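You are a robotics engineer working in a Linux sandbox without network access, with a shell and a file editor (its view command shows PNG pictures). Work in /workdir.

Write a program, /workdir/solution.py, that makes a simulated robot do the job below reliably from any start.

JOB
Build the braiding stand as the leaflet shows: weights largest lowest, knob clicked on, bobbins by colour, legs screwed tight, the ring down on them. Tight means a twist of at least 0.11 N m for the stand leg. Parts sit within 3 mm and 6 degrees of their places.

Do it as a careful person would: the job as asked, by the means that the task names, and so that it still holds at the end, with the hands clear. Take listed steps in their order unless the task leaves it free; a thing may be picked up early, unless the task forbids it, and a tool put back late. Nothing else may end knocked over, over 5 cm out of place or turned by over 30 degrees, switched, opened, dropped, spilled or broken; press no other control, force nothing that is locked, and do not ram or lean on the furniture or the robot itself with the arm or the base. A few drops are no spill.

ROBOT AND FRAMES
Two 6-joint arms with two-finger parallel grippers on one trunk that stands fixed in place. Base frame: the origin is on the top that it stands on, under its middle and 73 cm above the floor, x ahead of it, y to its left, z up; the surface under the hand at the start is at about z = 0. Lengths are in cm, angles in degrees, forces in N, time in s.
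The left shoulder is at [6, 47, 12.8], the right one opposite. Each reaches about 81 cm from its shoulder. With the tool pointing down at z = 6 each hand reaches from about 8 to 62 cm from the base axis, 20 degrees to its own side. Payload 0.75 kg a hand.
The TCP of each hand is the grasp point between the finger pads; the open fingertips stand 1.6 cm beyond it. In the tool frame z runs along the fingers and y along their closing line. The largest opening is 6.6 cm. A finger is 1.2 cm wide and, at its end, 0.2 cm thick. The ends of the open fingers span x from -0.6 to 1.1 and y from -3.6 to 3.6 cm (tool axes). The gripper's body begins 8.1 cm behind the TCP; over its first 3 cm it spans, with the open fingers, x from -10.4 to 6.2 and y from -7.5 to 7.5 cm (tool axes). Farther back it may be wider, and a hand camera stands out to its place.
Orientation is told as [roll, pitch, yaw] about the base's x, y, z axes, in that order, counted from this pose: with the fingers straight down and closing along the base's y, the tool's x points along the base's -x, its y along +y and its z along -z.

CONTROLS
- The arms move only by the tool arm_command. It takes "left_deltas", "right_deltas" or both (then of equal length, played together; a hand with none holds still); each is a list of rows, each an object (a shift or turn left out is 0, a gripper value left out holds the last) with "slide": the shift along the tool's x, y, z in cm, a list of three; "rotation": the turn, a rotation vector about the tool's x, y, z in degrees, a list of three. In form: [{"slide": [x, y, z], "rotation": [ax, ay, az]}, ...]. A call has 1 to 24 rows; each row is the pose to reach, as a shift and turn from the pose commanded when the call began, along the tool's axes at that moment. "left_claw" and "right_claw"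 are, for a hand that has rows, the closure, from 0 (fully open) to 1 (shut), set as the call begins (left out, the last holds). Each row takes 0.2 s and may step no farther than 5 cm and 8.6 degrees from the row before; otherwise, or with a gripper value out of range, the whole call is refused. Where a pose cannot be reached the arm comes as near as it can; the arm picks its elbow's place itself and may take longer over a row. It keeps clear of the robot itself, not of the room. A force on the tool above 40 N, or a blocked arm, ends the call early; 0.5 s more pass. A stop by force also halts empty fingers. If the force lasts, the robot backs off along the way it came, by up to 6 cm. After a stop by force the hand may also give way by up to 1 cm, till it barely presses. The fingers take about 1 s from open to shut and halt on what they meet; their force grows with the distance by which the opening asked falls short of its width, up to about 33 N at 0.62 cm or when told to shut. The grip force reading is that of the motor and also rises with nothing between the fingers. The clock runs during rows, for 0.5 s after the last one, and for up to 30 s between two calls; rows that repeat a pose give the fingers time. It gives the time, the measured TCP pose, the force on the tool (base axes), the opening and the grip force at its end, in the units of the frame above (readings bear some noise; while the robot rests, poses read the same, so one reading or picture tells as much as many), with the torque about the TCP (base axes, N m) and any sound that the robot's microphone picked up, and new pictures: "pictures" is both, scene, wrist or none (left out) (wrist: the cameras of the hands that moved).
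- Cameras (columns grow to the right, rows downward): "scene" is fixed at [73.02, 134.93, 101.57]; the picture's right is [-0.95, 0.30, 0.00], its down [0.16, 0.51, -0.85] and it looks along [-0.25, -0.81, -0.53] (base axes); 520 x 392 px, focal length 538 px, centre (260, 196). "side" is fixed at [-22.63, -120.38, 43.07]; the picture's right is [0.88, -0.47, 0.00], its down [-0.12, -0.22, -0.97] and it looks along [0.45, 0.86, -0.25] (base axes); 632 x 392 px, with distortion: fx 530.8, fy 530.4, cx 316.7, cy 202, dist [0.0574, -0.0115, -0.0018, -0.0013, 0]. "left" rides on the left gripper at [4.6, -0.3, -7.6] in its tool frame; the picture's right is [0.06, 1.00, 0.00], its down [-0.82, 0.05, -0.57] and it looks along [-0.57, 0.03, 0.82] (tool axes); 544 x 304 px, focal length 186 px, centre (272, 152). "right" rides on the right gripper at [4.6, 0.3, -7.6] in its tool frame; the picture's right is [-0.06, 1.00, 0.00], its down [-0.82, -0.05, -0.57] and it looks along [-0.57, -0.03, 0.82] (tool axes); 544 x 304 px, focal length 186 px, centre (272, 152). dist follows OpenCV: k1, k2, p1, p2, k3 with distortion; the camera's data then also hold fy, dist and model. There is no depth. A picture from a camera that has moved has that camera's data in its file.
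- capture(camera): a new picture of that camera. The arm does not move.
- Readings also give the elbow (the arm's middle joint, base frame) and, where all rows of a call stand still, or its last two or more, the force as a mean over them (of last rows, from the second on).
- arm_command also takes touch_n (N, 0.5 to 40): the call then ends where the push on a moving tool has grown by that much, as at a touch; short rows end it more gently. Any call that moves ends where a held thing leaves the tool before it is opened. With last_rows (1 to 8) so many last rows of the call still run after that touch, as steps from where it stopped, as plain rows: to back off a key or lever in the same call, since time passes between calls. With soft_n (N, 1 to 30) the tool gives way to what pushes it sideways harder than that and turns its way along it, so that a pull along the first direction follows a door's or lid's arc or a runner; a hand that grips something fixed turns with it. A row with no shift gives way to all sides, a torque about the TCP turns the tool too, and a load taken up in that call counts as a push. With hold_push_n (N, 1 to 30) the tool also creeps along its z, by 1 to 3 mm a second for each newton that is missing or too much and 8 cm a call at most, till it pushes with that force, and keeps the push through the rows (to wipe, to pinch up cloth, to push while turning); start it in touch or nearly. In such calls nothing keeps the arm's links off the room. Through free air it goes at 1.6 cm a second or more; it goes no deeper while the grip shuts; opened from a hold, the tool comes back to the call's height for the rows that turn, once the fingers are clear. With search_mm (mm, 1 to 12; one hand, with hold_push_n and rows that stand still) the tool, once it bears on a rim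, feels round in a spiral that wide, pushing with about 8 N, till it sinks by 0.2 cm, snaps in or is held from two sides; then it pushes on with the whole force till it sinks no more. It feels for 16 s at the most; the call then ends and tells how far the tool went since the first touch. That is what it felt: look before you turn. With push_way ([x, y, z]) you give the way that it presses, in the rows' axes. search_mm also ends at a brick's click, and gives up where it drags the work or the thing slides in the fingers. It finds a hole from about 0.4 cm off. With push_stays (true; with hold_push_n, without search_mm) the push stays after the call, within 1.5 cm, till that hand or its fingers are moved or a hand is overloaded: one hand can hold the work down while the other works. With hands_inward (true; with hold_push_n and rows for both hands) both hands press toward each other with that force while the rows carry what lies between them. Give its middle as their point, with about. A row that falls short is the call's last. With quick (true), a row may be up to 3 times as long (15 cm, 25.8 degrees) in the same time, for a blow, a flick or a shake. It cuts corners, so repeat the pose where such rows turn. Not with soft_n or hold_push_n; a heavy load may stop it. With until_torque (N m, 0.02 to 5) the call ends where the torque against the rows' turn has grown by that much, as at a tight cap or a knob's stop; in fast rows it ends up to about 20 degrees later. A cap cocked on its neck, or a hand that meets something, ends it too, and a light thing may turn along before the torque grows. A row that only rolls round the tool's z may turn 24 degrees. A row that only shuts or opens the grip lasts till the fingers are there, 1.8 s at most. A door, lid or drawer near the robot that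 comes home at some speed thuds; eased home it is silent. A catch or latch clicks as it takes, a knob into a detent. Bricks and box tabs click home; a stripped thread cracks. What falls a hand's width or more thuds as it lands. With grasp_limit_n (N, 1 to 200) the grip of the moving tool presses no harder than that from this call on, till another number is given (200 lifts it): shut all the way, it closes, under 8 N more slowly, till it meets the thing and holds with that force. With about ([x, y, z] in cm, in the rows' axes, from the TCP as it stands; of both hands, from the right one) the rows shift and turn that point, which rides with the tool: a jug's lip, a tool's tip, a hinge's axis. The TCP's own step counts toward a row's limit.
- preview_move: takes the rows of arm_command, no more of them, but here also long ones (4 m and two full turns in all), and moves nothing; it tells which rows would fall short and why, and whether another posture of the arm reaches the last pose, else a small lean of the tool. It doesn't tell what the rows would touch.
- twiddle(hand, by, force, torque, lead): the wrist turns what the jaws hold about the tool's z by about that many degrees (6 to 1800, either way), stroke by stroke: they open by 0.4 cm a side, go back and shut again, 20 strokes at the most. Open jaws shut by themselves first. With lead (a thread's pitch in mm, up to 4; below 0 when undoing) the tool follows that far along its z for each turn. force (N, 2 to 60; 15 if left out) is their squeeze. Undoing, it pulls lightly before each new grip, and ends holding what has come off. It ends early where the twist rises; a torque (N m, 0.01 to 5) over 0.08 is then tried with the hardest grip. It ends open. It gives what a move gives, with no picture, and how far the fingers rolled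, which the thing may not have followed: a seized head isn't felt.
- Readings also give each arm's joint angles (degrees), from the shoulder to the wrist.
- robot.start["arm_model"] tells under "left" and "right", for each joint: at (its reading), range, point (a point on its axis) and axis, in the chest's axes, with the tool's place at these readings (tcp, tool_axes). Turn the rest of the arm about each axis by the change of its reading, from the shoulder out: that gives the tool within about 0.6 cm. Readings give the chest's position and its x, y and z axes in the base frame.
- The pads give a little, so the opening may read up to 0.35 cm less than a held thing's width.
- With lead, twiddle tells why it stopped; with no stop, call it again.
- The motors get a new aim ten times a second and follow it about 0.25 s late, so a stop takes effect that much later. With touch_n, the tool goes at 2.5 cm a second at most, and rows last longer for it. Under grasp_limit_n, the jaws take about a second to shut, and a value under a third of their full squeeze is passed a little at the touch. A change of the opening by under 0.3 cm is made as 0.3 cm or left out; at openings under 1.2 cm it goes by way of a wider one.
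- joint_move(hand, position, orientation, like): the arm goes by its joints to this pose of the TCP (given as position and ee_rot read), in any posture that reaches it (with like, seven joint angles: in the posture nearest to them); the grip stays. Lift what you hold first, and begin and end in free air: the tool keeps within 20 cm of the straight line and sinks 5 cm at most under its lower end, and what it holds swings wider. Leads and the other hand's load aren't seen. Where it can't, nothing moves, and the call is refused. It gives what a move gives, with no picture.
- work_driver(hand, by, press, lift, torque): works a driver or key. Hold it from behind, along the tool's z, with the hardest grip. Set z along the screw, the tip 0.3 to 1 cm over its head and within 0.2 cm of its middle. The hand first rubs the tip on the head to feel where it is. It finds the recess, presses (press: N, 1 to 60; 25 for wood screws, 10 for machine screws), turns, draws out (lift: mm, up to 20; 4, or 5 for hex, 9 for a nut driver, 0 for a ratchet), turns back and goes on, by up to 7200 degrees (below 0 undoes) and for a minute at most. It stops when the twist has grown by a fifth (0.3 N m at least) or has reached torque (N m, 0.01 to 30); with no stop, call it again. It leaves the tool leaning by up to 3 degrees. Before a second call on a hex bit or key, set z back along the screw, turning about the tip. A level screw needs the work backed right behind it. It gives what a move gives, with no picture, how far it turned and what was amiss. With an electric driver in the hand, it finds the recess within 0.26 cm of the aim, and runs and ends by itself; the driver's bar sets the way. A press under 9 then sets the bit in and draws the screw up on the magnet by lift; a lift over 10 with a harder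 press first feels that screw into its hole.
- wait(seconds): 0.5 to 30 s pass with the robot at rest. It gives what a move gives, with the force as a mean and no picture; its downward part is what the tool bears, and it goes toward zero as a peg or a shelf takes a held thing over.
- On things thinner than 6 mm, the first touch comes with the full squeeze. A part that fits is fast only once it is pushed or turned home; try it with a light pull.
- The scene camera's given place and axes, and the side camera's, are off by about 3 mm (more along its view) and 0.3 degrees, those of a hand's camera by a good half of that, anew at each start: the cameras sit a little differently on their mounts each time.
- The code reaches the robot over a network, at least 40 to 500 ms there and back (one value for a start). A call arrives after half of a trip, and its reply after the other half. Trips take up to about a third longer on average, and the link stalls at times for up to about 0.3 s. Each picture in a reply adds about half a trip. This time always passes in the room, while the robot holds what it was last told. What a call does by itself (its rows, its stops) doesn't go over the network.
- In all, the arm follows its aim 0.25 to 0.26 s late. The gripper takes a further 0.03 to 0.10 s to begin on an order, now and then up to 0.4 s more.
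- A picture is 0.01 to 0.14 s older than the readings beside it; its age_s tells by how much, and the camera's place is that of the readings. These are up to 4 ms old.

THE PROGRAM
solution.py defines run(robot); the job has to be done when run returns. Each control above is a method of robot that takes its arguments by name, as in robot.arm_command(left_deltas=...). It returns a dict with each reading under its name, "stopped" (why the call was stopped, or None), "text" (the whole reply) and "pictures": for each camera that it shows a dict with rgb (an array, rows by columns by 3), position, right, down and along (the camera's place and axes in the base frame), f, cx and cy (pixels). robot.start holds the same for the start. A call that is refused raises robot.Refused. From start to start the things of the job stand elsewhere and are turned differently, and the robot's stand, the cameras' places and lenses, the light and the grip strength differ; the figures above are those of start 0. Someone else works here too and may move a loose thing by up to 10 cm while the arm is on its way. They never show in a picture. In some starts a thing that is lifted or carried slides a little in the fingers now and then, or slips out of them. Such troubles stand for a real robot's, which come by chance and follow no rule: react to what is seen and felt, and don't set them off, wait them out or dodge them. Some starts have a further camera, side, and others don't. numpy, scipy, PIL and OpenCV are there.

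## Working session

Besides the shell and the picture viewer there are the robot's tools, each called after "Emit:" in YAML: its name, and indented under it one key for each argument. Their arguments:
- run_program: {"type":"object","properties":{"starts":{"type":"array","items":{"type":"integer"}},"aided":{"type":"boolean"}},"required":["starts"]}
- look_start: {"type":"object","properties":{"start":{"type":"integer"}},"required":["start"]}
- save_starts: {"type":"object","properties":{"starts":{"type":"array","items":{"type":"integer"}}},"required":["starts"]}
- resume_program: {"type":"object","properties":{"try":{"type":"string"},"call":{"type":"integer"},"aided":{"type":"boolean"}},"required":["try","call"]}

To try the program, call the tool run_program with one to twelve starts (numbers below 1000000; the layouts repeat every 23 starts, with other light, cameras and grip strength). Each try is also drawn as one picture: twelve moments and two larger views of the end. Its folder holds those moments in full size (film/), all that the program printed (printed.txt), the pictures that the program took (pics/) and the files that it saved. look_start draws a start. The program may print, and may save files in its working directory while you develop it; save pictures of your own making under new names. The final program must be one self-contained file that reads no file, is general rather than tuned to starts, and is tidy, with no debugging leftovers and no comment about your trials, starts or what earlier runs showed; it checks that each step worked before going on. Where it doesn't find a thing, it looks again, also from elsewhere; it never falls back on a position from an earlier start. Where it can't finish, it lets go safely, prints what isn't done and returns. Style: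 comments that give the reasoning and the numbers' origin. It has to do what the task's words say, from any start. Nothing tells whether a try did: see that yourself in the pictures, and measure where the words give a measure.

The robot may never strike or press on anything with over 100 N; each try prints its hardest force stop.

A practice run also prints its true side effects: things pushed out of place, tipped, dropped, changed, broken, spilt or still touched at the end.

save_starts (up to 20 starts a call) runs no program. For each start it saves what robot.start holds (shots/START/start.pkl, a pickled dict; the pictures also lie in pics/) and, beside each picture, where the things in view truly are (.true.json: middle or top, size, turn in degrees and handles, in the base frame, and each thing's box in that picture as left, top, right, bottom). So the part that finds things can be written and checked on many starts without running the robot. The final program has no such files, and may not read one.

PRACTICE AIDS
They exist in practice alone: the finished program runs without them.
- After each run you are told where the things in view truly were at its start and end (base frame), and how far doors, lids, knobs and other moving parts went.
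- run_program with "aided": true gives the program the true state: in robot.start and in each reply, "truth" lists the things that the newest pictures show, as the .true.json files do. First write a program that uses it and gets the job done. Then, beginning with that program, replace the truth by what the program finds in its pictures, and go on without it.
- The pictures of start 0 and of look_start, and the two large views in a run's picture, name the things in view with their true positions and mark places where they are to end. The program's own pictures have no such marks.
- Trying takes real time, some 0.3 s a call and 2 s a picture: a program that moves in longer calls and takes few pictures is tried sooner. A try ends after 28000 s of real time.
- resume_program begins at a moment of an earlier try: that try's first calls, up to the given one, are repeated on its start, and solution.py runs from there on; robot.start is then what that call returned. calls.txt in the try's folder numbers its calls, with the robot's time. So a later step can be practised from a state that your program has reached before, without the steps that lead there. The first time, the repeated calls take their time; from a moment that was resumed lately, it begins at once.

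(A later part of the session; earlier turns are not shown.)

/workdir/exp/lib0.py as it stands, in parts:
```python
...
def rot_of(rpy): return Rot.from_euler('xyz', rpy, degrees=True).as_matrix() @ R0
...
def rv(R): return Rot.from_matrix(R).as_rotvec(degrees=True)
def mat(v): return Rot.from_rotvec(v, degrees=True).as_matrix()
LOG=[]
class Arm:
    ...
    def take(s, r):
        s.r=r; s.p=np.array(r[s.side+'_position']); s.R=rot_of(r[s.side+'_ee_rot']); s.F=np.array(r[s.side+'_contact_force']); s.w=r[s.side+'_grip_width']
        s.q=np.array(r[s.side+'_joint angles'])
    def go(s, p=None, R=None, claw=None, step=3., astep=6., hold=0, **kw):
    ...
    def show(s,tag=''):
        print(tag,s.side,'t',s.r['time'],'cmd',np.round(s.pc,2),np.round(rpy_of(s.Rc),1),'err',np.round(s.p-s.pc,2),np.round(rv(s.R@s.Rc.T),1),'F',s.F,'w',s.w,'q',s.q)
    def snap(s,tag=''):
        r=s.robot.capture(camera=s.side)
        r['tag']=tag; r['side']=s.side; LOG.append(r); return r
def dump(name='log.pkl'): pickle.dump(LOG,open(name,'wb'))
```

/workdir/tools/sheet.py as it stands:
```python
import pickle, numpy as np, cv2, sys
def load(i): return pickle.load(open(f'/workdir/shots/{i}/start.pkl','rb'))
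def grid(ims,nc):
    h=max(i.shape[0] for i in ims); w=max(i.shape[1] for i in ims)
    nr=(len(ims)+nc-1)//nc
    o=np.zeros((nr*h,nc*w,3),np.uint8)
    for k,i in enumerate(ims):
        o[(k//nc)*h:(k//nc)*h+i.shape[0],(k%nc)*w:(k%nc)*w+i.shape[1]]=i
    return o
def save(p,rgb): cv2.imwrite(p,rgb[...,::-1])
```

View /workdir/view/a.png

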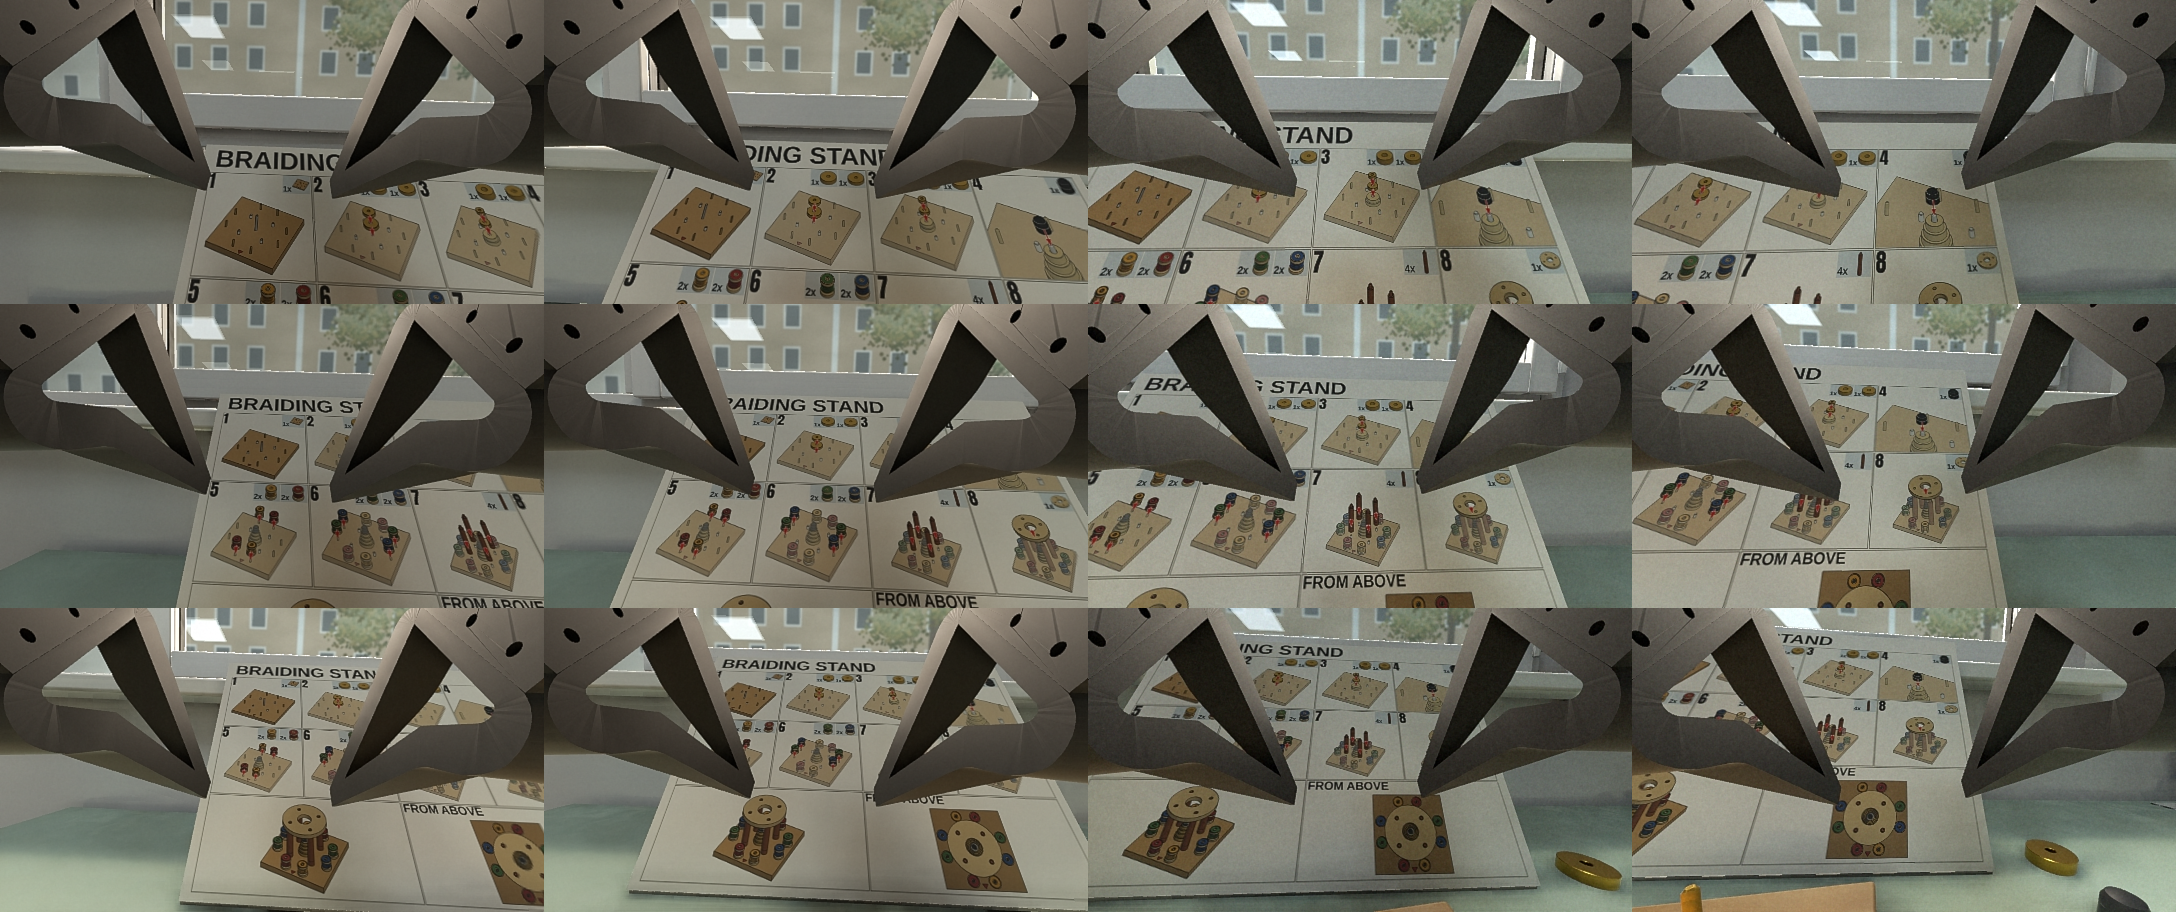

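```bash
cd /workdir; python3 -c "
import sys; sys.path.insert(0,'tools')
from sheet import *
L=pickle.load(open('runs/004_start0/log.pkl','rb'))
ims=[list(r['pictures'].values())[0]['rgb'][::-1,::-1] for r in L if r['tag']=='leaf']
def z(im,x0,y0,w,h,s): return np.clip(cv2.resize(im[y0:y0+h,x0:x0+w],None,fx=s,fy=s,interpolation=cv2.INTER_CUBIC)*1.7,0,255).astype(np.uint8)
save('view/a.png',grid([z(ims[6],260,165,130,110,5),z(ims[0],240,185,130,110,5),z(ims[1],195,170,130,110,5),z(ims[4],210,170,130,110,5)],2))
ims=[list(r['pictures'].values())[0]['rgb'] for r in L if r['tag']=='base']
save('view/b.png',grid([cv2.resize(i,None,fx=1.7,fy=1.7,interpolation=cv2.INTER_CUBIC) for i in ims],2))
"
```

```text
(no output)
```

View /workdir/view/a.png

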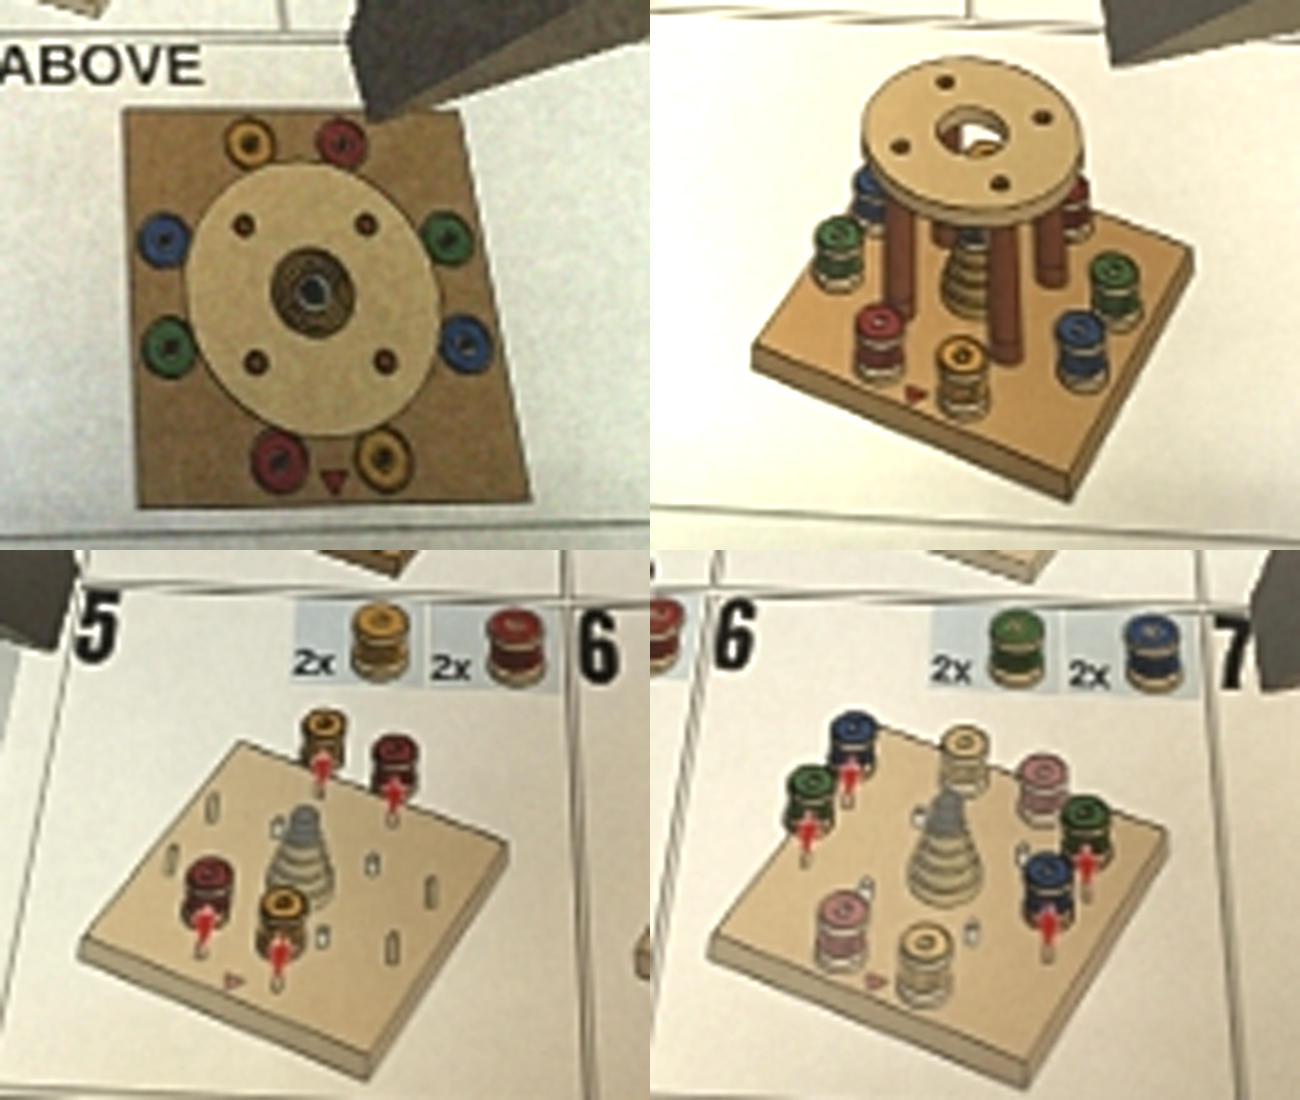

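View /workdir/view/b.png

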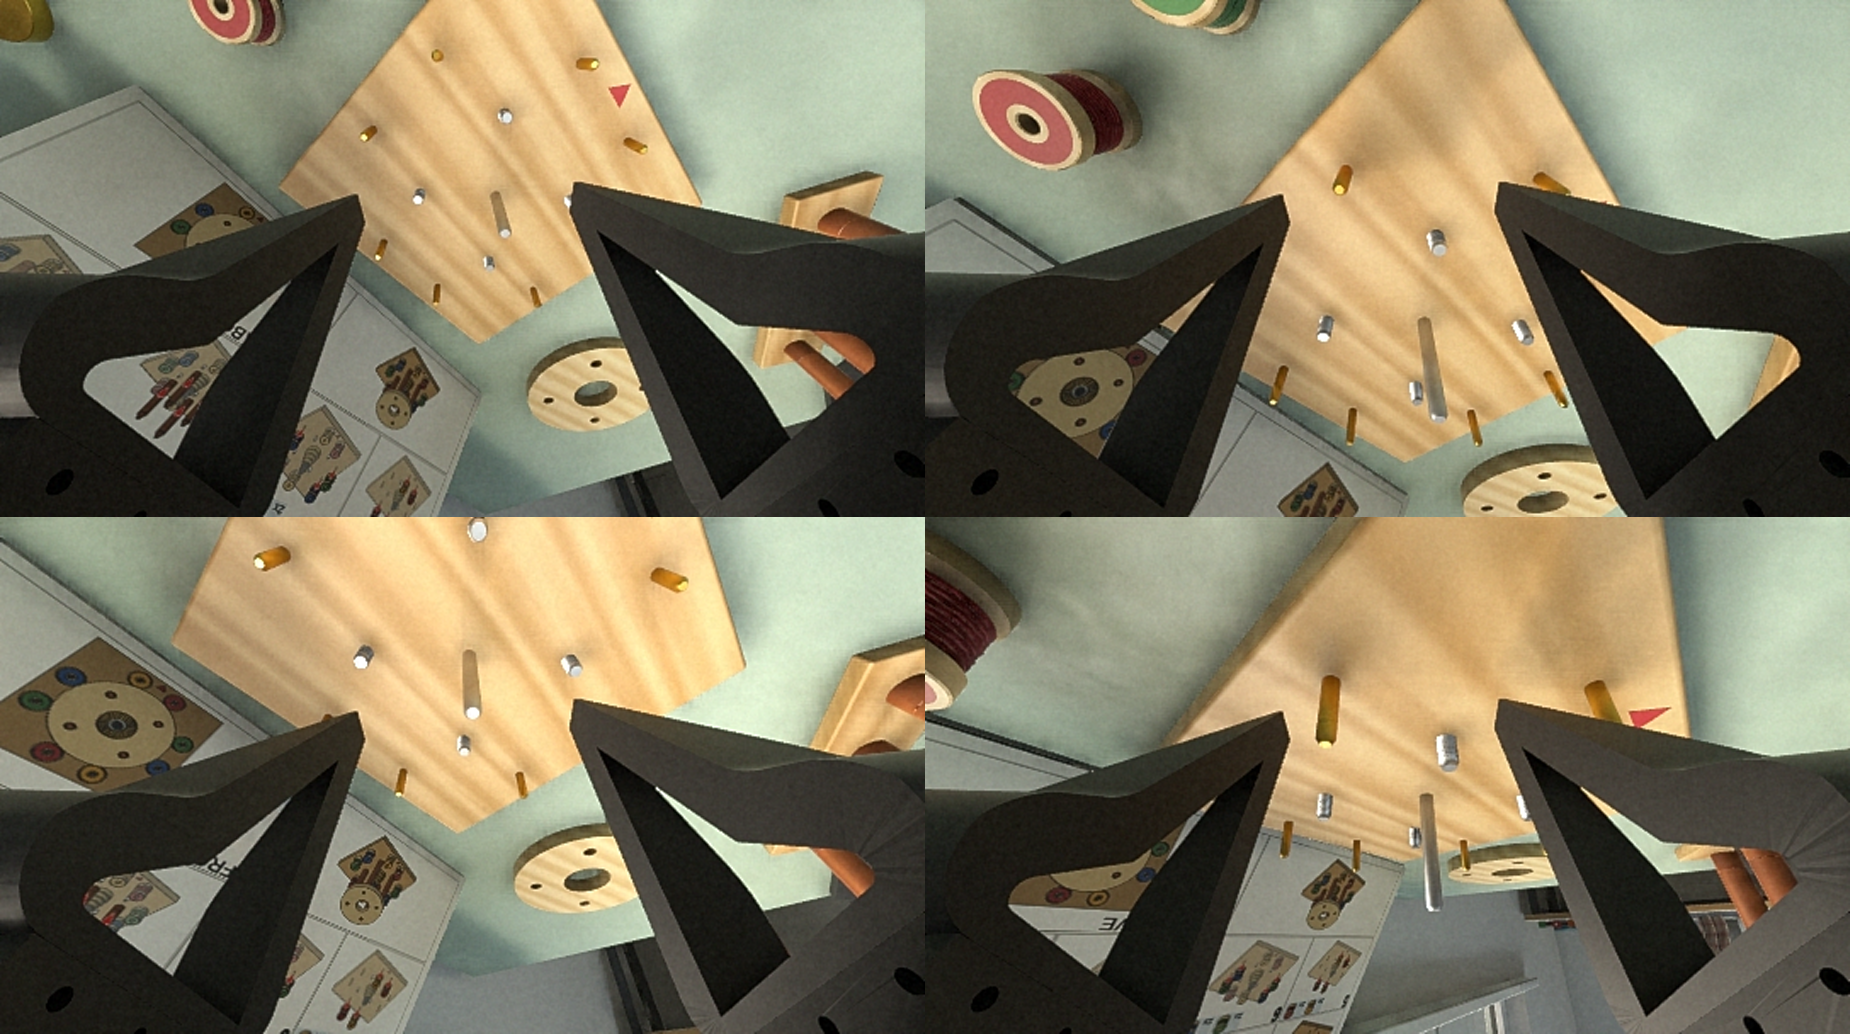

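```bash
cd /workdir; cat > exp/kin.py <<'E'
class Kin:
    IDX=[0,1,3,4,5,6]
    def __init__(s, start, side):
        m=start['arm_model'][side]; C=np.array(start['chest axes']).T; c=np.array(start['chest position'])
        s.q0=np.array(m['at'])[s.IDX]; s.rng=np.array(m['range'])[s.IDX]
        s.pt=np.array(m['point'])[s.IDX]+[0,0,12.8]; s.ax=np.array(m['axis'])[s.IDX]; s.ax/=np.linalg.norm(s.ax,axis=1)[:,None]
        s.p0=np.array(m['tcp'])+[0,0,12.8]; s.R0=Rot.from_matrix(np.array(m['tool_axes']).T).as_matrix()
    def fk(s,q,jac=False):
        R=np.eye(3); t=np.zeros(3); A=[];P=[]
        for k in range(6):
            a=R@s.ax[k]; p=R@s.pt[k]+t; A.append(a); P.append(p)
            M=cv2.Rodrigues(a*np.radians(q[k]-s.q0[k]))[0]; R=M@R; t=M@(t-p)+p
        p=R@s.p0+t; R=R@s.R0
        if not jac: return p,R
        A=np.array(A);P=np.array(P)
        return p,R,np.vstack([np.radians(np.cross(A,p-P)).T,A.T])
    def ik(s,p,R,q):
        q=np.array(q,float)
        for _ in range(50):
            p1,R1,J=s.fk(q,True); e=np.r_[p-p1,rv(R@R1.T)]
            d=np.linalg.solve(J.T@J+1e-6*np.eye(6),J.T@e); d*=min(1,10/max(1e-9,abs(d).max())); q+=d
            if abs(d).max()<1e-5: break
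        return q
E
cat > exp/e2.py <<'E'
def run(robot):
    L=Arm(robot,'left'); A=Arm(robot,'right'); K=Kin(robot.start,'right')
    L.go([30,30,30],rot_of([0,0,0]))
    r=robot.joint_move(hand='right',position=[36,-8,17],orientation=[0,0,52]); A.take(r); A.pc=np.array([36,-8,17.]); A.Rc=rot_of([0,0,52])
    A.show()
    qc=K.ik(A.pc,A.Rc,A.q[K.IDX]); out=[]
    def step(q,tag,**kw):
        p,R=K.fk(q); r=A.go(p,R,**kw); qm=K.ik(A.p,A.R,A.q[K.IDX])
        out.append((tag,q.copy(),qm,A.q[K.IDX],A.F,r['time'],r['right_torque']))
    for j in range(6):
        amp=[1.5,2,2,2,2,2][j]
        seq=np.r_[np.arange(1,7),np.arange(5,-7,-1),np.arange(-5,1)]/6*amp
        for i,s in enumerate(seq):
            q=qc.copy(); q[j]+=s; step(q,j)
            if i in (5,11,17,23): A.snap('j%d'%j); LOG[-1]['read']={k:v for k,v in A.r.items() if k!='truth'}
    r=robot.wait(seconds=5); A.take(r); A.show()
    pickle.dump(out,open('fric.pkl','wb')); dump()
E
cat exp/lib0.py exp/kin.py exp/e2.py > solution.py
```

```text
(no output)
```

Emit:
run_program:
  starts: [0]
  aided: true

```text
start 0: the program ran to its end; ended at 155 s after 171 calls; force stops 0; side effects: none; picture: runs/005_start0/film.png
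truly, at the start (base frame, cm): braiding stand base middle [36.2, -2.0, 4.1], turned -83.0 degrees; largest counterweight middle [44.3, -38.5, 0.6], turned -36.0 degrees; large counterweight middle [53.6, -28.7, 0.6], turned -22.0 degrees; small counterweight middle [25.0, -34.1, 0.6], turned -127.0 degrees; smallest counterweight middle [31.5, -47.4, 0.6], turned 113.0 degrees; braiding bobbin middle [42.1, -19.8, 1.8], turned -119.0 degrees; braiding bobbin middle [23.2, -46.2, 1.8], turned -7.0 degrees; braiding bobbin middle [11.7, -11.2, 1.8], turned 109.0 degrees; braiding bobbin middle [35.5, -34.9, 1.8], turned -150.0 degrees; braiding bobbin middle [25.9, -40.5, 1.8], turned 104.0 degrees; braiding bobbin middle [13.2, -22.5, 1.8], turned -109.0 degrees; braiding bobbin middle [23.3, -25.1, 1.8], turned 32.0 degrees; braiding bobbin middle [34.1, -19.7, 1.8], turned -63.0 degrees; top ring middle [39.9, 26.7, 0.8], turned -68.0 degrees; weight knob middle [47.3, -27.9, 1.1], turned -88.0 degrees; stand leg middle [19.1, 31.9, 8.7], turned -105.0 degrees
truly, at the end (base frame, cm): braiding stand base middle [36.2, -2.0, 4.1], turned -83.0 degrees; largest counterweight middle [44.3, -38.5, 0.6], turned -36.0 degrees; large counterweight middle [53.6, -28.7, 0.6], turned -22.0 degrees; small counterweight middle [25.0, -34.1, 0.6], turned -127.0 degrees; smallest counterweight middle [31.5, -47.4, 0.6], turned 113.0 degrees; braiding bobbin middle [42.1, -19.8, 1.8], turned -119.0 degrees; braiding bobbin middle [23.2, -46.2, 1.8], turned -7.0 degrees; braiding bobbin middle [11.7, -11.2, 1.8], turned 109.0 degrees; braiding bobbin middle [35.5, -34.9, 1.8], turned -150.0 degrees; braiding bobbin middle [25.9, -40.5, 1.8], turned 104.0 degrees; braiding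 bobbin middle [13.2, -22.5, 1.8], turned -109.0 degrees; braiding bobbin middle [23.3, -25.1, 1.8], turned 32.0 degrees; braiding bobbin middle [34.1, -19.7, 1.8], turned -63.0 degrees; top ring middle [39.9, 26.7, 0.8], turned -68.0 degrees; weight knob middle [47.3, -27.9, 1.1], turned -88.0 degrees; stand leg middle [19.1, 31.9, 8.7], turned -105.0 degrees
 right t 4.3 cmd [36. -8. 17.] [ 0.  0. 52.] err [-0.4  -0.22 -0.77] [-1.1  1.  -0. ] F [-5.2 -6.5 -2. ] w 6.6 q [52.6 28.   0.  62.7  0.1 90.9  0.5]
 right t 154.6 cmd [36. -8. 17.] [ 0.  0. 52.] err [-0.07 -0.12 -0.96] [-1.   0.7  0.3] F [ 0.7 -0.9 -0.9] w 6.6 q [52.4 28.4  0.  62.2 -0.1 90.6  0.1]
```

```bash
cd /workdir; d=$(ls -d runs/* | tail -1); cat $d/printed.txt; python3 -c "
import pickle,numpy as np
np.set_printoptions(precision=2,suppress=True,linewidth=200)
o=pickle.load(open('$d/fric.pkl','rb'))
q0=o[23][1]
print('ik vs read', np.mean([x[2]-x[3] for x in o],0), np.std([x[2]-x[3] for x in o],0))
for j in range(6):
    x=[a for a in o if a[0]==j]
    print('joint',j); print(' cmd ',np.array([a[1][j]-q0[j] for a in x])); print(' meas',np.array([a[2][j]-q0[j] for a in x]))
    print(' others drift',x[-1][2]-x[0][2])
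"
```

```text
 right t 4.3 cmd [36. -8. 17.] [ 0.  0. 52.] err [-0.4  -0.22 -0.77] [-1.1  1.  -0. ] F [-5.2 -6.5 -2. ] w 6.6 q [52.6 28.   0.  62.7  0.1 90.9  0.5]
 right t 154.6 cmd [36. -8. 17.] [ 0.  0. 52.] err [-0.07 -0.12 -0.96] [-1.   0.7  0.3] F [ 0.7 -0.9 -0.9] w 6.6 q [52.4 28.4  0.  62.2 -0.1 90.6  0.1]
ik vs read [ 0.01 -0.02  0.02  0.01 -0.02  0.  ] [0.02 0.05 0.06 0.03 0.06 0.05]
joint 0
 cmd  [ 0.25  0.5   0.75  1.    1.25  1.5   1.25  1.    0.75  0.5   0.25  0.   -0.25 -0.5  -0.75 -1.   -1.25 -1.5  -1.25 -1.   -0.75 -0.5  -0.25  0.  ]
 meas [ 0.12  0.21  0.49  0.84  1.11  1.41  1.43  1.28  1.01  0.83  0.52  0.34  0.13 -0.33 -0.35 -0.65 -0.86 -1.12 -1.13 -1.12 -0.84 -0.61 -0.27 -0.1 ]
 others drift [-0.22  0.37 -0.44 -0.2  -0.03  0.07]
joint 1
 cmd  [ 0.33  0.67  1.    1.33  1.67  2.    1.67  1.33  1.    0.67  0.33  0.   -0.33 -0.67 -1.   -1.33 -1.67 -2.   -1.67 -1.33 -1.   -0.67 -0.33  0.  ]
 meas [ 0.7   1.05  1.09  1.48  1.81  2.2   2.15  2.23  2.25  2.2   2.23  2.16  1.35  1.37  1.03  0.73  0.63 -0.13 -0.1  -0.21 -0.22 -0.22 -0.05 -0.05]
 others drift [ 0.01 -0.74 -0.1   0.09  0.24 -0.09]
joint 2
 cmd  [ 0.33  0.67  1.    1.33  1.67  2.    1.67  1.33  1.    0.67  0.33  0.   -0.33 -0.67 -1.   -1.33 -1.67 -2.   -1.67 -1.33 -1.   -0.67 -0.33  0.  ]
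 meas [ 0.79  0.79  1.54  1.53  1.71  2.33  2.15  2.05  1.99  1.68  1.39  0.95  0.6   0.37  0.1  -0.35 -0.41 -0.51 -0.73 -0.59 -0.26  0.07  0.38  0.63]
 others drift [-0.    0.52 -0.16 -0.1   0.14 -0.  ]
joint 3
 cmd  [ 0.33  0.67  1.    1.33  1.67  2.    1.67  1.33  1.    0.67  0.33  0.   -0.33 -0.67 -1.   -1.33 -1.67 -2.   -1.67 -1.33 -1.   -0.67 -0.33  0.  ]
 meas [-0.09  0.41  0.41  1.31  1.41  1.71  1.71  1.31  1.21  0.71  0.31  0.21 -0.29 -0.29 -0.79 -1.19 -1.29 -1.79 -1.79 -1.59 -1.19 -0.79 -0.39 -0.29]
 others drift [-0.    0.02  0.35 -0.2  -0.37 -0.  ]
joint 4
 cmd  [ 0.33  0.67  1.    1.33  1.67  2.    1.67  1.33  1.    0.67  0.33  0.   -0.33 -0.67 -1.   -1.33 -1.67 -2.   -1.67 -1.33 -1.   -0.67 -0.33  0.  ]
 meas [-0.43  0.61  0.63  0.71  1.38  1.4   1.4   1.45  1.01  0.92  0.18 -0.07 -0.04 -0.16 -1.05 -1.38 -1.49 -2.06 -2.03 -1.67 -1.67 -1.52 -0.36 -0.33]
 others drift [ 0.01  0.06 -0.16  0.1   0.1   0.11]
joint 5
 cmd  [ 0.33  0.67  1.    1.33  1.67  2.    1.67  1.33  1.    0.67  0.33  0.   -0.33 -0.67 -1.   -1.33 -1.67 -2.   -1.67 -1.33 -1.   -0.67 -0.33  0.  ]
 meas [ 0.18  0.6   0.6   1.09  1.49  1.88  1.92  1.73  1.42  1.01  0.6   0.09 -0.3  -0.3  -0.62 -0.99 -1.41 -1.8  -1.81 -1.51 -1.52 -0.77 -0.68 -0.38]
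 others drift [ 0.04  0.03 -0.2  -0.11  0.17 -0.56]
```

```bash
cd /workdir; python3 -c "
import sys; sys.path.insert(0,'tools')
from sheet import *
def cm(x,lo,hi): return cv2.applyColorMap(np.clip((x-lo)/(hi-lo)*255,0,255).astype(np.uint8),cv2.COLORMAP_TURBO)[...,::-1]
ims=[]
for i in (1,6,8,13,17):
    a=load(i)['pictures']['left']['rgb'][:200]; l=np.log(a+8.)
    ims+=[a,cm(l[...,0]-l[...,2],-.5,1.5),cm(l[...,0]-l[...,1],-.4,.6)]
save('view/a.png',grid(ims,3))
"
```

```text
(no output)
```

View /workdir/view/a.png

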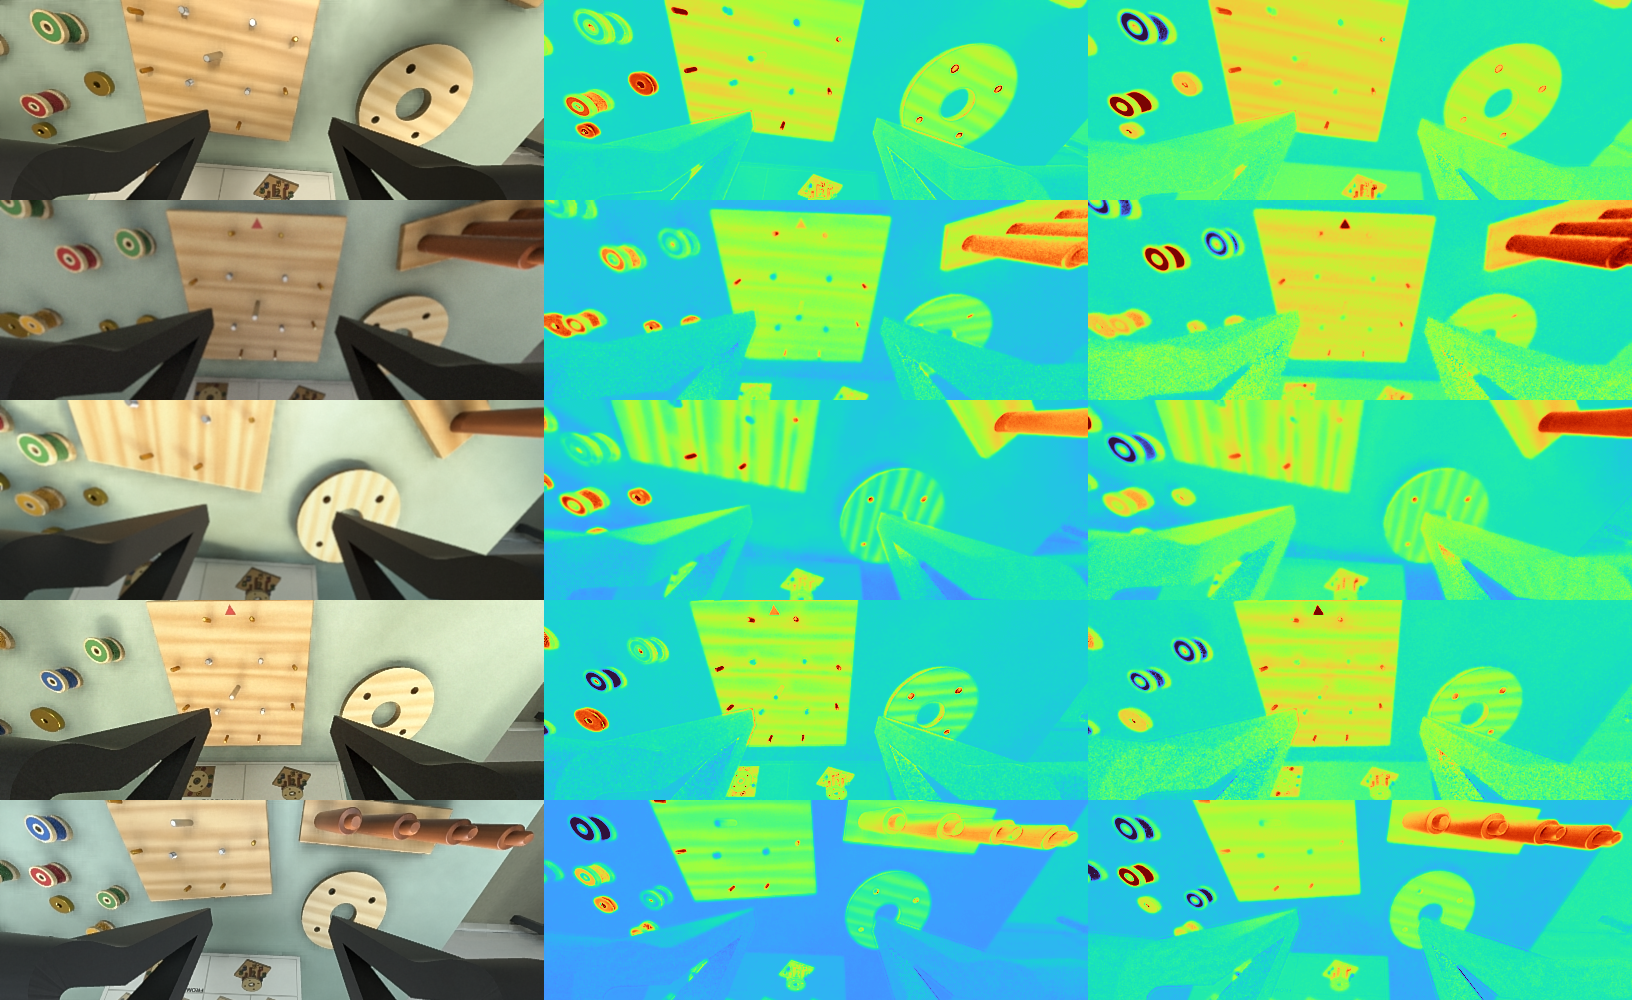

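```bash
cd /workdir; cat >> exp/lib0.py <<'E'
def snap(A,tag):
    r=A.snap(tag); r['read']={k:v for k,v in A.r.items() if k not in('truth','pictures')}; return r
def az(side,p): return np.degrees(np.arctan2(p[1]-(47 if side=='left' else -47),p[0]-6))
def settle(A,p,R,n=3,tol=.15,**kw):
    p=np.array(p,float); A.go(p+(A.pc-A.p)*0,R,**kw)
    for _ in range(n):
        e=p-A.p
        if np.linalg.norm(e)<tol: break
        A.go(A.pc+e*.9,mat(rv(R@A.R.T)*.7)@A.Rc)
def thing(robot,name,k=0): return [t for t in robot.start['truth']['things'] if t['name']==name][k] if isinstance(robot.start['truth'],dict) else [t for t in robot.start['truth'] if t['name']==name][k]
E
cat > exp/e3.py <<'E'
def run(robot):
    L=Arm(robot,'left'); A=Arm(robot,'right')
    for name,k in (('largest counterweight',0),('smallest counterweight',0),('weight knob',0),('braiding bobbin',3)):
        c=np.array(thing(robot,name,k)['centre']); y=az('right',c); u=np.array([np.cos(np.radians(y)),np.sin(np.radians(y)),0])
        A.go([c[0],c[1],16],rot_of([0,0,y])); snap(A,name)
        settle(A,[c[0],c[1],7.5],rot_of([0,0,y])); snap(A,name); A.show(name)
        settle(A,np.array([c[0],c[1],7.5])+2*u,rot_of([0,-25,y])); snap(A,name)
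        A.go([c[0],c[1],16],rot_of([0,0,y]))
    L.go([35,25,28],rot_of([0,0,-30]))
    c=np.array(thing(robot,'top ring')['centre']); y=az('left',c)
    L.go([c[0],c[1],20],rot_of([0,0,y])); snap(L,'ring')
    L.go([c[0],c[1],10],rot_of([0,0,y])); snap(L,'ring')
    L.go([c[0],c[1],26],rot_of([0,0,y]))
    c=np.array(thing(robot,'stand leg')['centre']); y=az('left',c)
    L.go([c[0],c[1],30],rot_of([0,0,0])); snap(L,'leg')
    L.go([c[0],c[1],21],rot_of([0,0,0])); snap(L,'leg')
    L.go([c[0]+6,c[1]-8,22],rot_of([0,45,0])); snap(L,'leg')
    L.go([c[0]+12,c[1]-8,20],rot_of([0,55,0])); snap(L,'leg')
    dump()
E
cat exp/lib0.py exp/kin.py exp/e3.py > solution.py; cat >> tools/sheet.py <<'E'
import glob
def last(k=1): return sorted(glob.glob('/workdir/runs/*'),key=lambda s:int(s.split('/')[-1].split('_')[0]))[-k]
def log(d=None): return pickle.load(open((d or last())+'/log.pkl','rb'))
def pic(r): return list(r['pictures'].values())[0]
def up(i,s): return cv2.resize(i,None,fx=s,fy=s,interpolation=cv2.INTER_CUBIC)
E
```

```text
(no output)
```

Emit:
run_program:
  starts: [0]
  aided: true

```text
start 0: the program ran to its end; ended at 56 s after 51 calls; force stops 0; side effects: none; picture: runs/006_start0/film.png
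truly, at the start (base frame, cm): braiding stand base middle [36.2, -2.0, 4.1], turned -83.0 degrees; largest counterweight middle [44.3, -38.5, 0.6], turned -36.0 degrees; large counterweight middle [53.6, -28.7, 0.6], turned -22.0 degrees; small counterweight middle [25.0, -34.1, 0.6], turned -127.0 degrees; smallest counterweight middle [31.5, -47.4, 0.6], turned 113.0 degrees; braiding bobbin middle [42.1, -19.8, 1.8], turned -119.0 degrees; braiding bobbin middle [23.2, -46.2, 1.8], turned -7.0 degrees; braiding bobbin middle [11.7, -11.2, 1.8], turned 109.0 degrees; braiding bobbin middle [35.5, -34.9, 1.8], turned -150.0 degrees; braiding bobbin middle [25.9, -40.5, 1.8], turned 104.0 degrees; braiding bobbin middle [13.2, -22.5, 1.8], turned -109.0 degrees; braiding bobbin middle [23.3, -25.1, 1.8], turned 32.0 degrees; braiding bobbin middle [34.1, -19.7, 1.8], turned -63.0 degrees; top ring middle [39.9, 26.7, 0.8], turned -68.0 degrees; weight knob middle [47.3, -27.9, 1.1], turned -88.0 degrees; stand leg middle [19.1, 31.9, 8.7], turned -105.0 degrees
truly, at the end (base frame, cm): braiding stand base middle [36.2, -2.0, 4.1], turned -83.0 degrees; largest counterweight middle [44.3, -38.5, 0.6], turned -36.0 degrees; large counterweight middle [53.6, -28.7, 0.6], turned -22.0 degrees; small counterweight middle [25.0, -34.1, 0.6], turned -127.0 degrees; smallest counterweight middle [31.5, -47.4, 0.6], turned 113.0 degrees; braiding bobbin middle [42.1, -19.8, 1.8], turned -119.0 degrees; braiding bobbin middle [23.2, -46.2, 1.8], turned -7.0 degrees; braiding bobbin middle [11.7, -11.2, 1.8], turned 109.0 degrees; braiding bobbin middle [35.5, -34.9, 1.8], turned -150.0 degrees; braiding bobbin middle [25.9, -40.5, 1.8], turned 104.0 degrees; braiding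 bobbin middle [13.2, -22.5, 1.8], turned -109.0 degrees; braiding bobbin middle [23.3, -25.1, 1.8], turned 32.0 degrees; braiding bobbin middle [34.1, -19.7, 1.8], turned -63.0 degrees; top ring middle [39.9, 26.7, 0.8], turned -68.0 degrees; weight knob middle [47.3, -27.9, 1.1], turned -88.0 degrees; stand leg middle [19.1, 31.9, 8.7], turned -105.0 degrees
largest counterweight right t 4.0 cmd [ 44.2  -38.64   6.95] [-0.1  0.1 12.4] err [0.08 0.1  0.55] [ 0.3 -0.4  0.3] F [1.5 0.  3.7] w 6.6 q [ 1.24e+01  1.24e+01  0.00e+00  1.04e+02  1.00e-01  6.33e+01 -4.00e-01]
smallest counterweight right t 14.5 cmd [ 31.37 -47.41   7.11] [-0.1  0.3 -1.1] err [0.21 0.03 0.34] [ 0.2 -0.6 -0.2] F [0.4 0.7 3.1] w 6.6 q [-9.000e-01 -1.100e+01  0.000e+00  1.332e+02  1.000e-01  5.770e+01
  2.000e-01]
weight knob right t 24.7 cmd [ 47.31 -27.81   7.  ] [ 0.1  0.1 25. ] err [-0.01 -0.18  0.43] [-0.2 -0.5 -0.4] F [1.4 0.1 2.7] w 6.6 q [24.8 23.3  0.  87.3 -0.2 69.2  0.2]
braiding bobbin right t 34.3 cmd [ 35.32 -34.99   7.16] [ 0.1  0.3 22.2] err [0.21 0.11 0.34] [ 0.1 -0.7  0.2] F [ 0.2 -0.3  2.9] w 6.6 q [ 2.240e+01  1.000e-01  0.000e+00  1.206e+02 -1.000e-01  5.890e+01
  0.000e+00]
```

```bash
cd /workdir; python3 -c "
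import sys; sys.path.insert(0,'tools')
from sheet import *
L=log(); print(open(last()+'/printed.txt').read())
ims=[up(pic(r)['rgb'][:150,190:350],2.5) for i,r in enumerate(L[:12]) if i%3]
save('view/a.png',grid(ims,4))
save('view/b.png',grid([pic(r)['rgb'] for r in L[12:]],3))
"
```

```text
largest counterweight right t 4.0 cmd [ 44.2  -38.64   6.95] [-0.1  0.1 12.4] err [0.08 0.1  0.55] [ 0.3 -0.4  0.3] F [1.5 0.  3.7] w 6.6 q [ 1.24e+01  1.24e+01  0.00e+00  1.04e+02  1.00e-01  6.33e+01 -4.00e-01]
smallest counterweight right t 14.5 cmd [ 31.37 -47.41   7.11] [-0.1  0.3 -1.1] err [0.21 0.03 0.34] [ 0.2 -0.6 -0.2] F [0.4 0.7 3.1] w 6.6 q [-9.000e-01 -1.100e+01  0.000e+00  1.332e+02  1.000e-01  5.770e+01
  2.000e-01]
weight knob right t 24.7 cmd [ 47.31 -27.81   7.  ] [ 0.1  0.1 25. ] err [-0.01 -0.18  0.43] [-0.2 -0.5 -0.4] F [1.4 0.1 2.7] w 6.6 q [24.8 23.3  0.  87.3 -0.2 69.2  0.2]
braiding bobbin right t 34.3 cmd [ 35.32 -34.99   7.16] [ 0.1  0.3 22.2] err [0.21 0.11 0.34] [ 0.1 -0.7  0.2] F [ 0.2 -0.3  2.9] w 6.6 q [ 2.240e+01  1.000e-01  0.000e+00  1.206e+02 -1.000e-01  5.890e+01
  0.000e+00]
```

View /workdir/view/a.png

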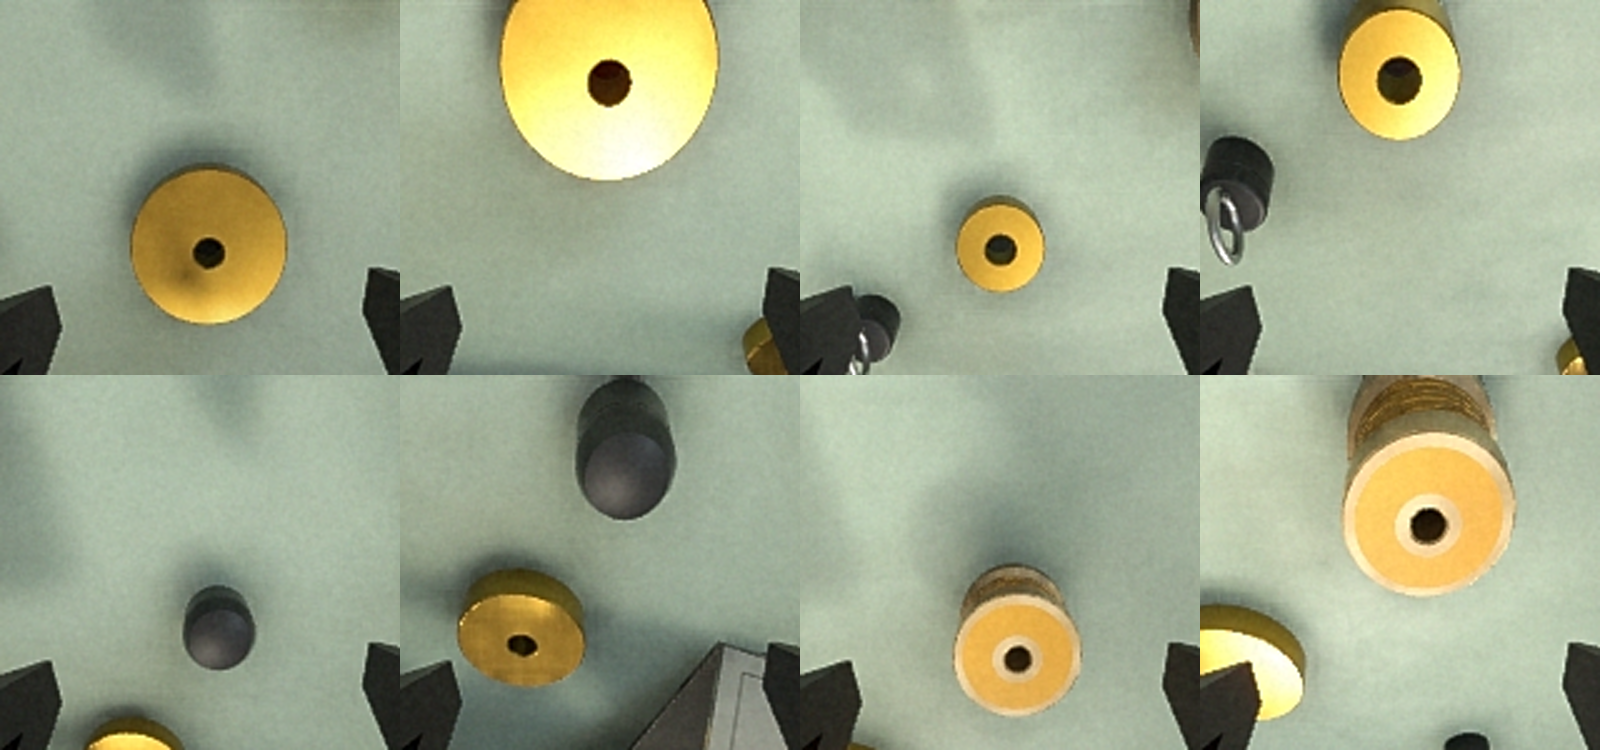

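View /workdir/view/b.png

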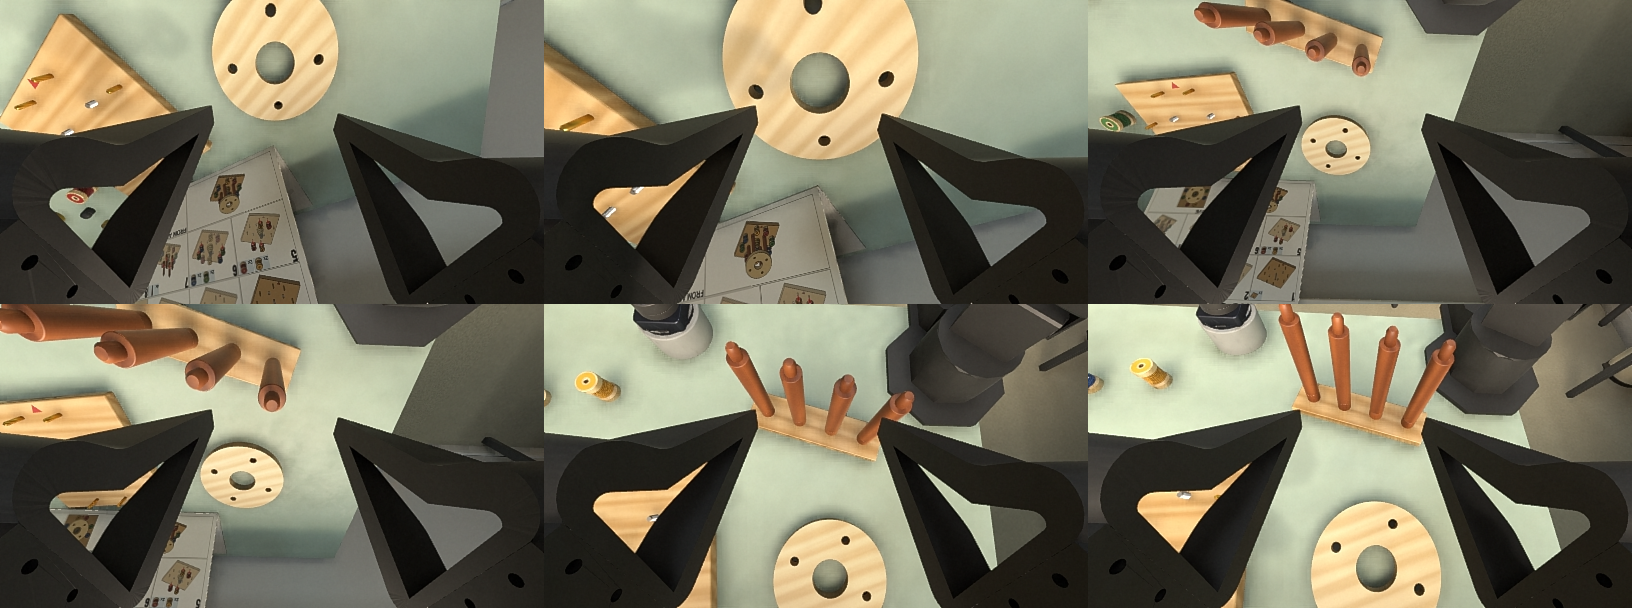

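```bash
cd /workdir; python3 -c "
import sys; sys.path.insert(0,'tools')
from sheet import *
L=log('runs/004_start0'); B=[r for r in L if r['tag']=='base']
def gr(im,x0,y0,w,h,s):
    o=up(im[y0:y0+h,x0:x0+w],s).copy()
    for x in range((x0+9)//10*10,x0+w,10):
        X=int((x-x0+.5)*s); cv2.line(o,(X,0),(X,8 if x%50 else 16),(0,0,255),1)
        if x%20==0: cv2.putText(o,str(x),(X-12,28),0,.4,(0,0,255),1)
    for y in range((y0+9)//10*10,y0+h,10):
        Y=int((y-y0+.5)*s); cv2.line(o,(0,Y),(8,Y),(0,0,255),1); cv2.putText(o,str(y),(10,Y+4),0,.4,(0,0,255),1)
    return o
save('view/a.png',gr(pic(B[3])['rgb'],130,70,340,170,5))
"
```

```text
(no output)
```

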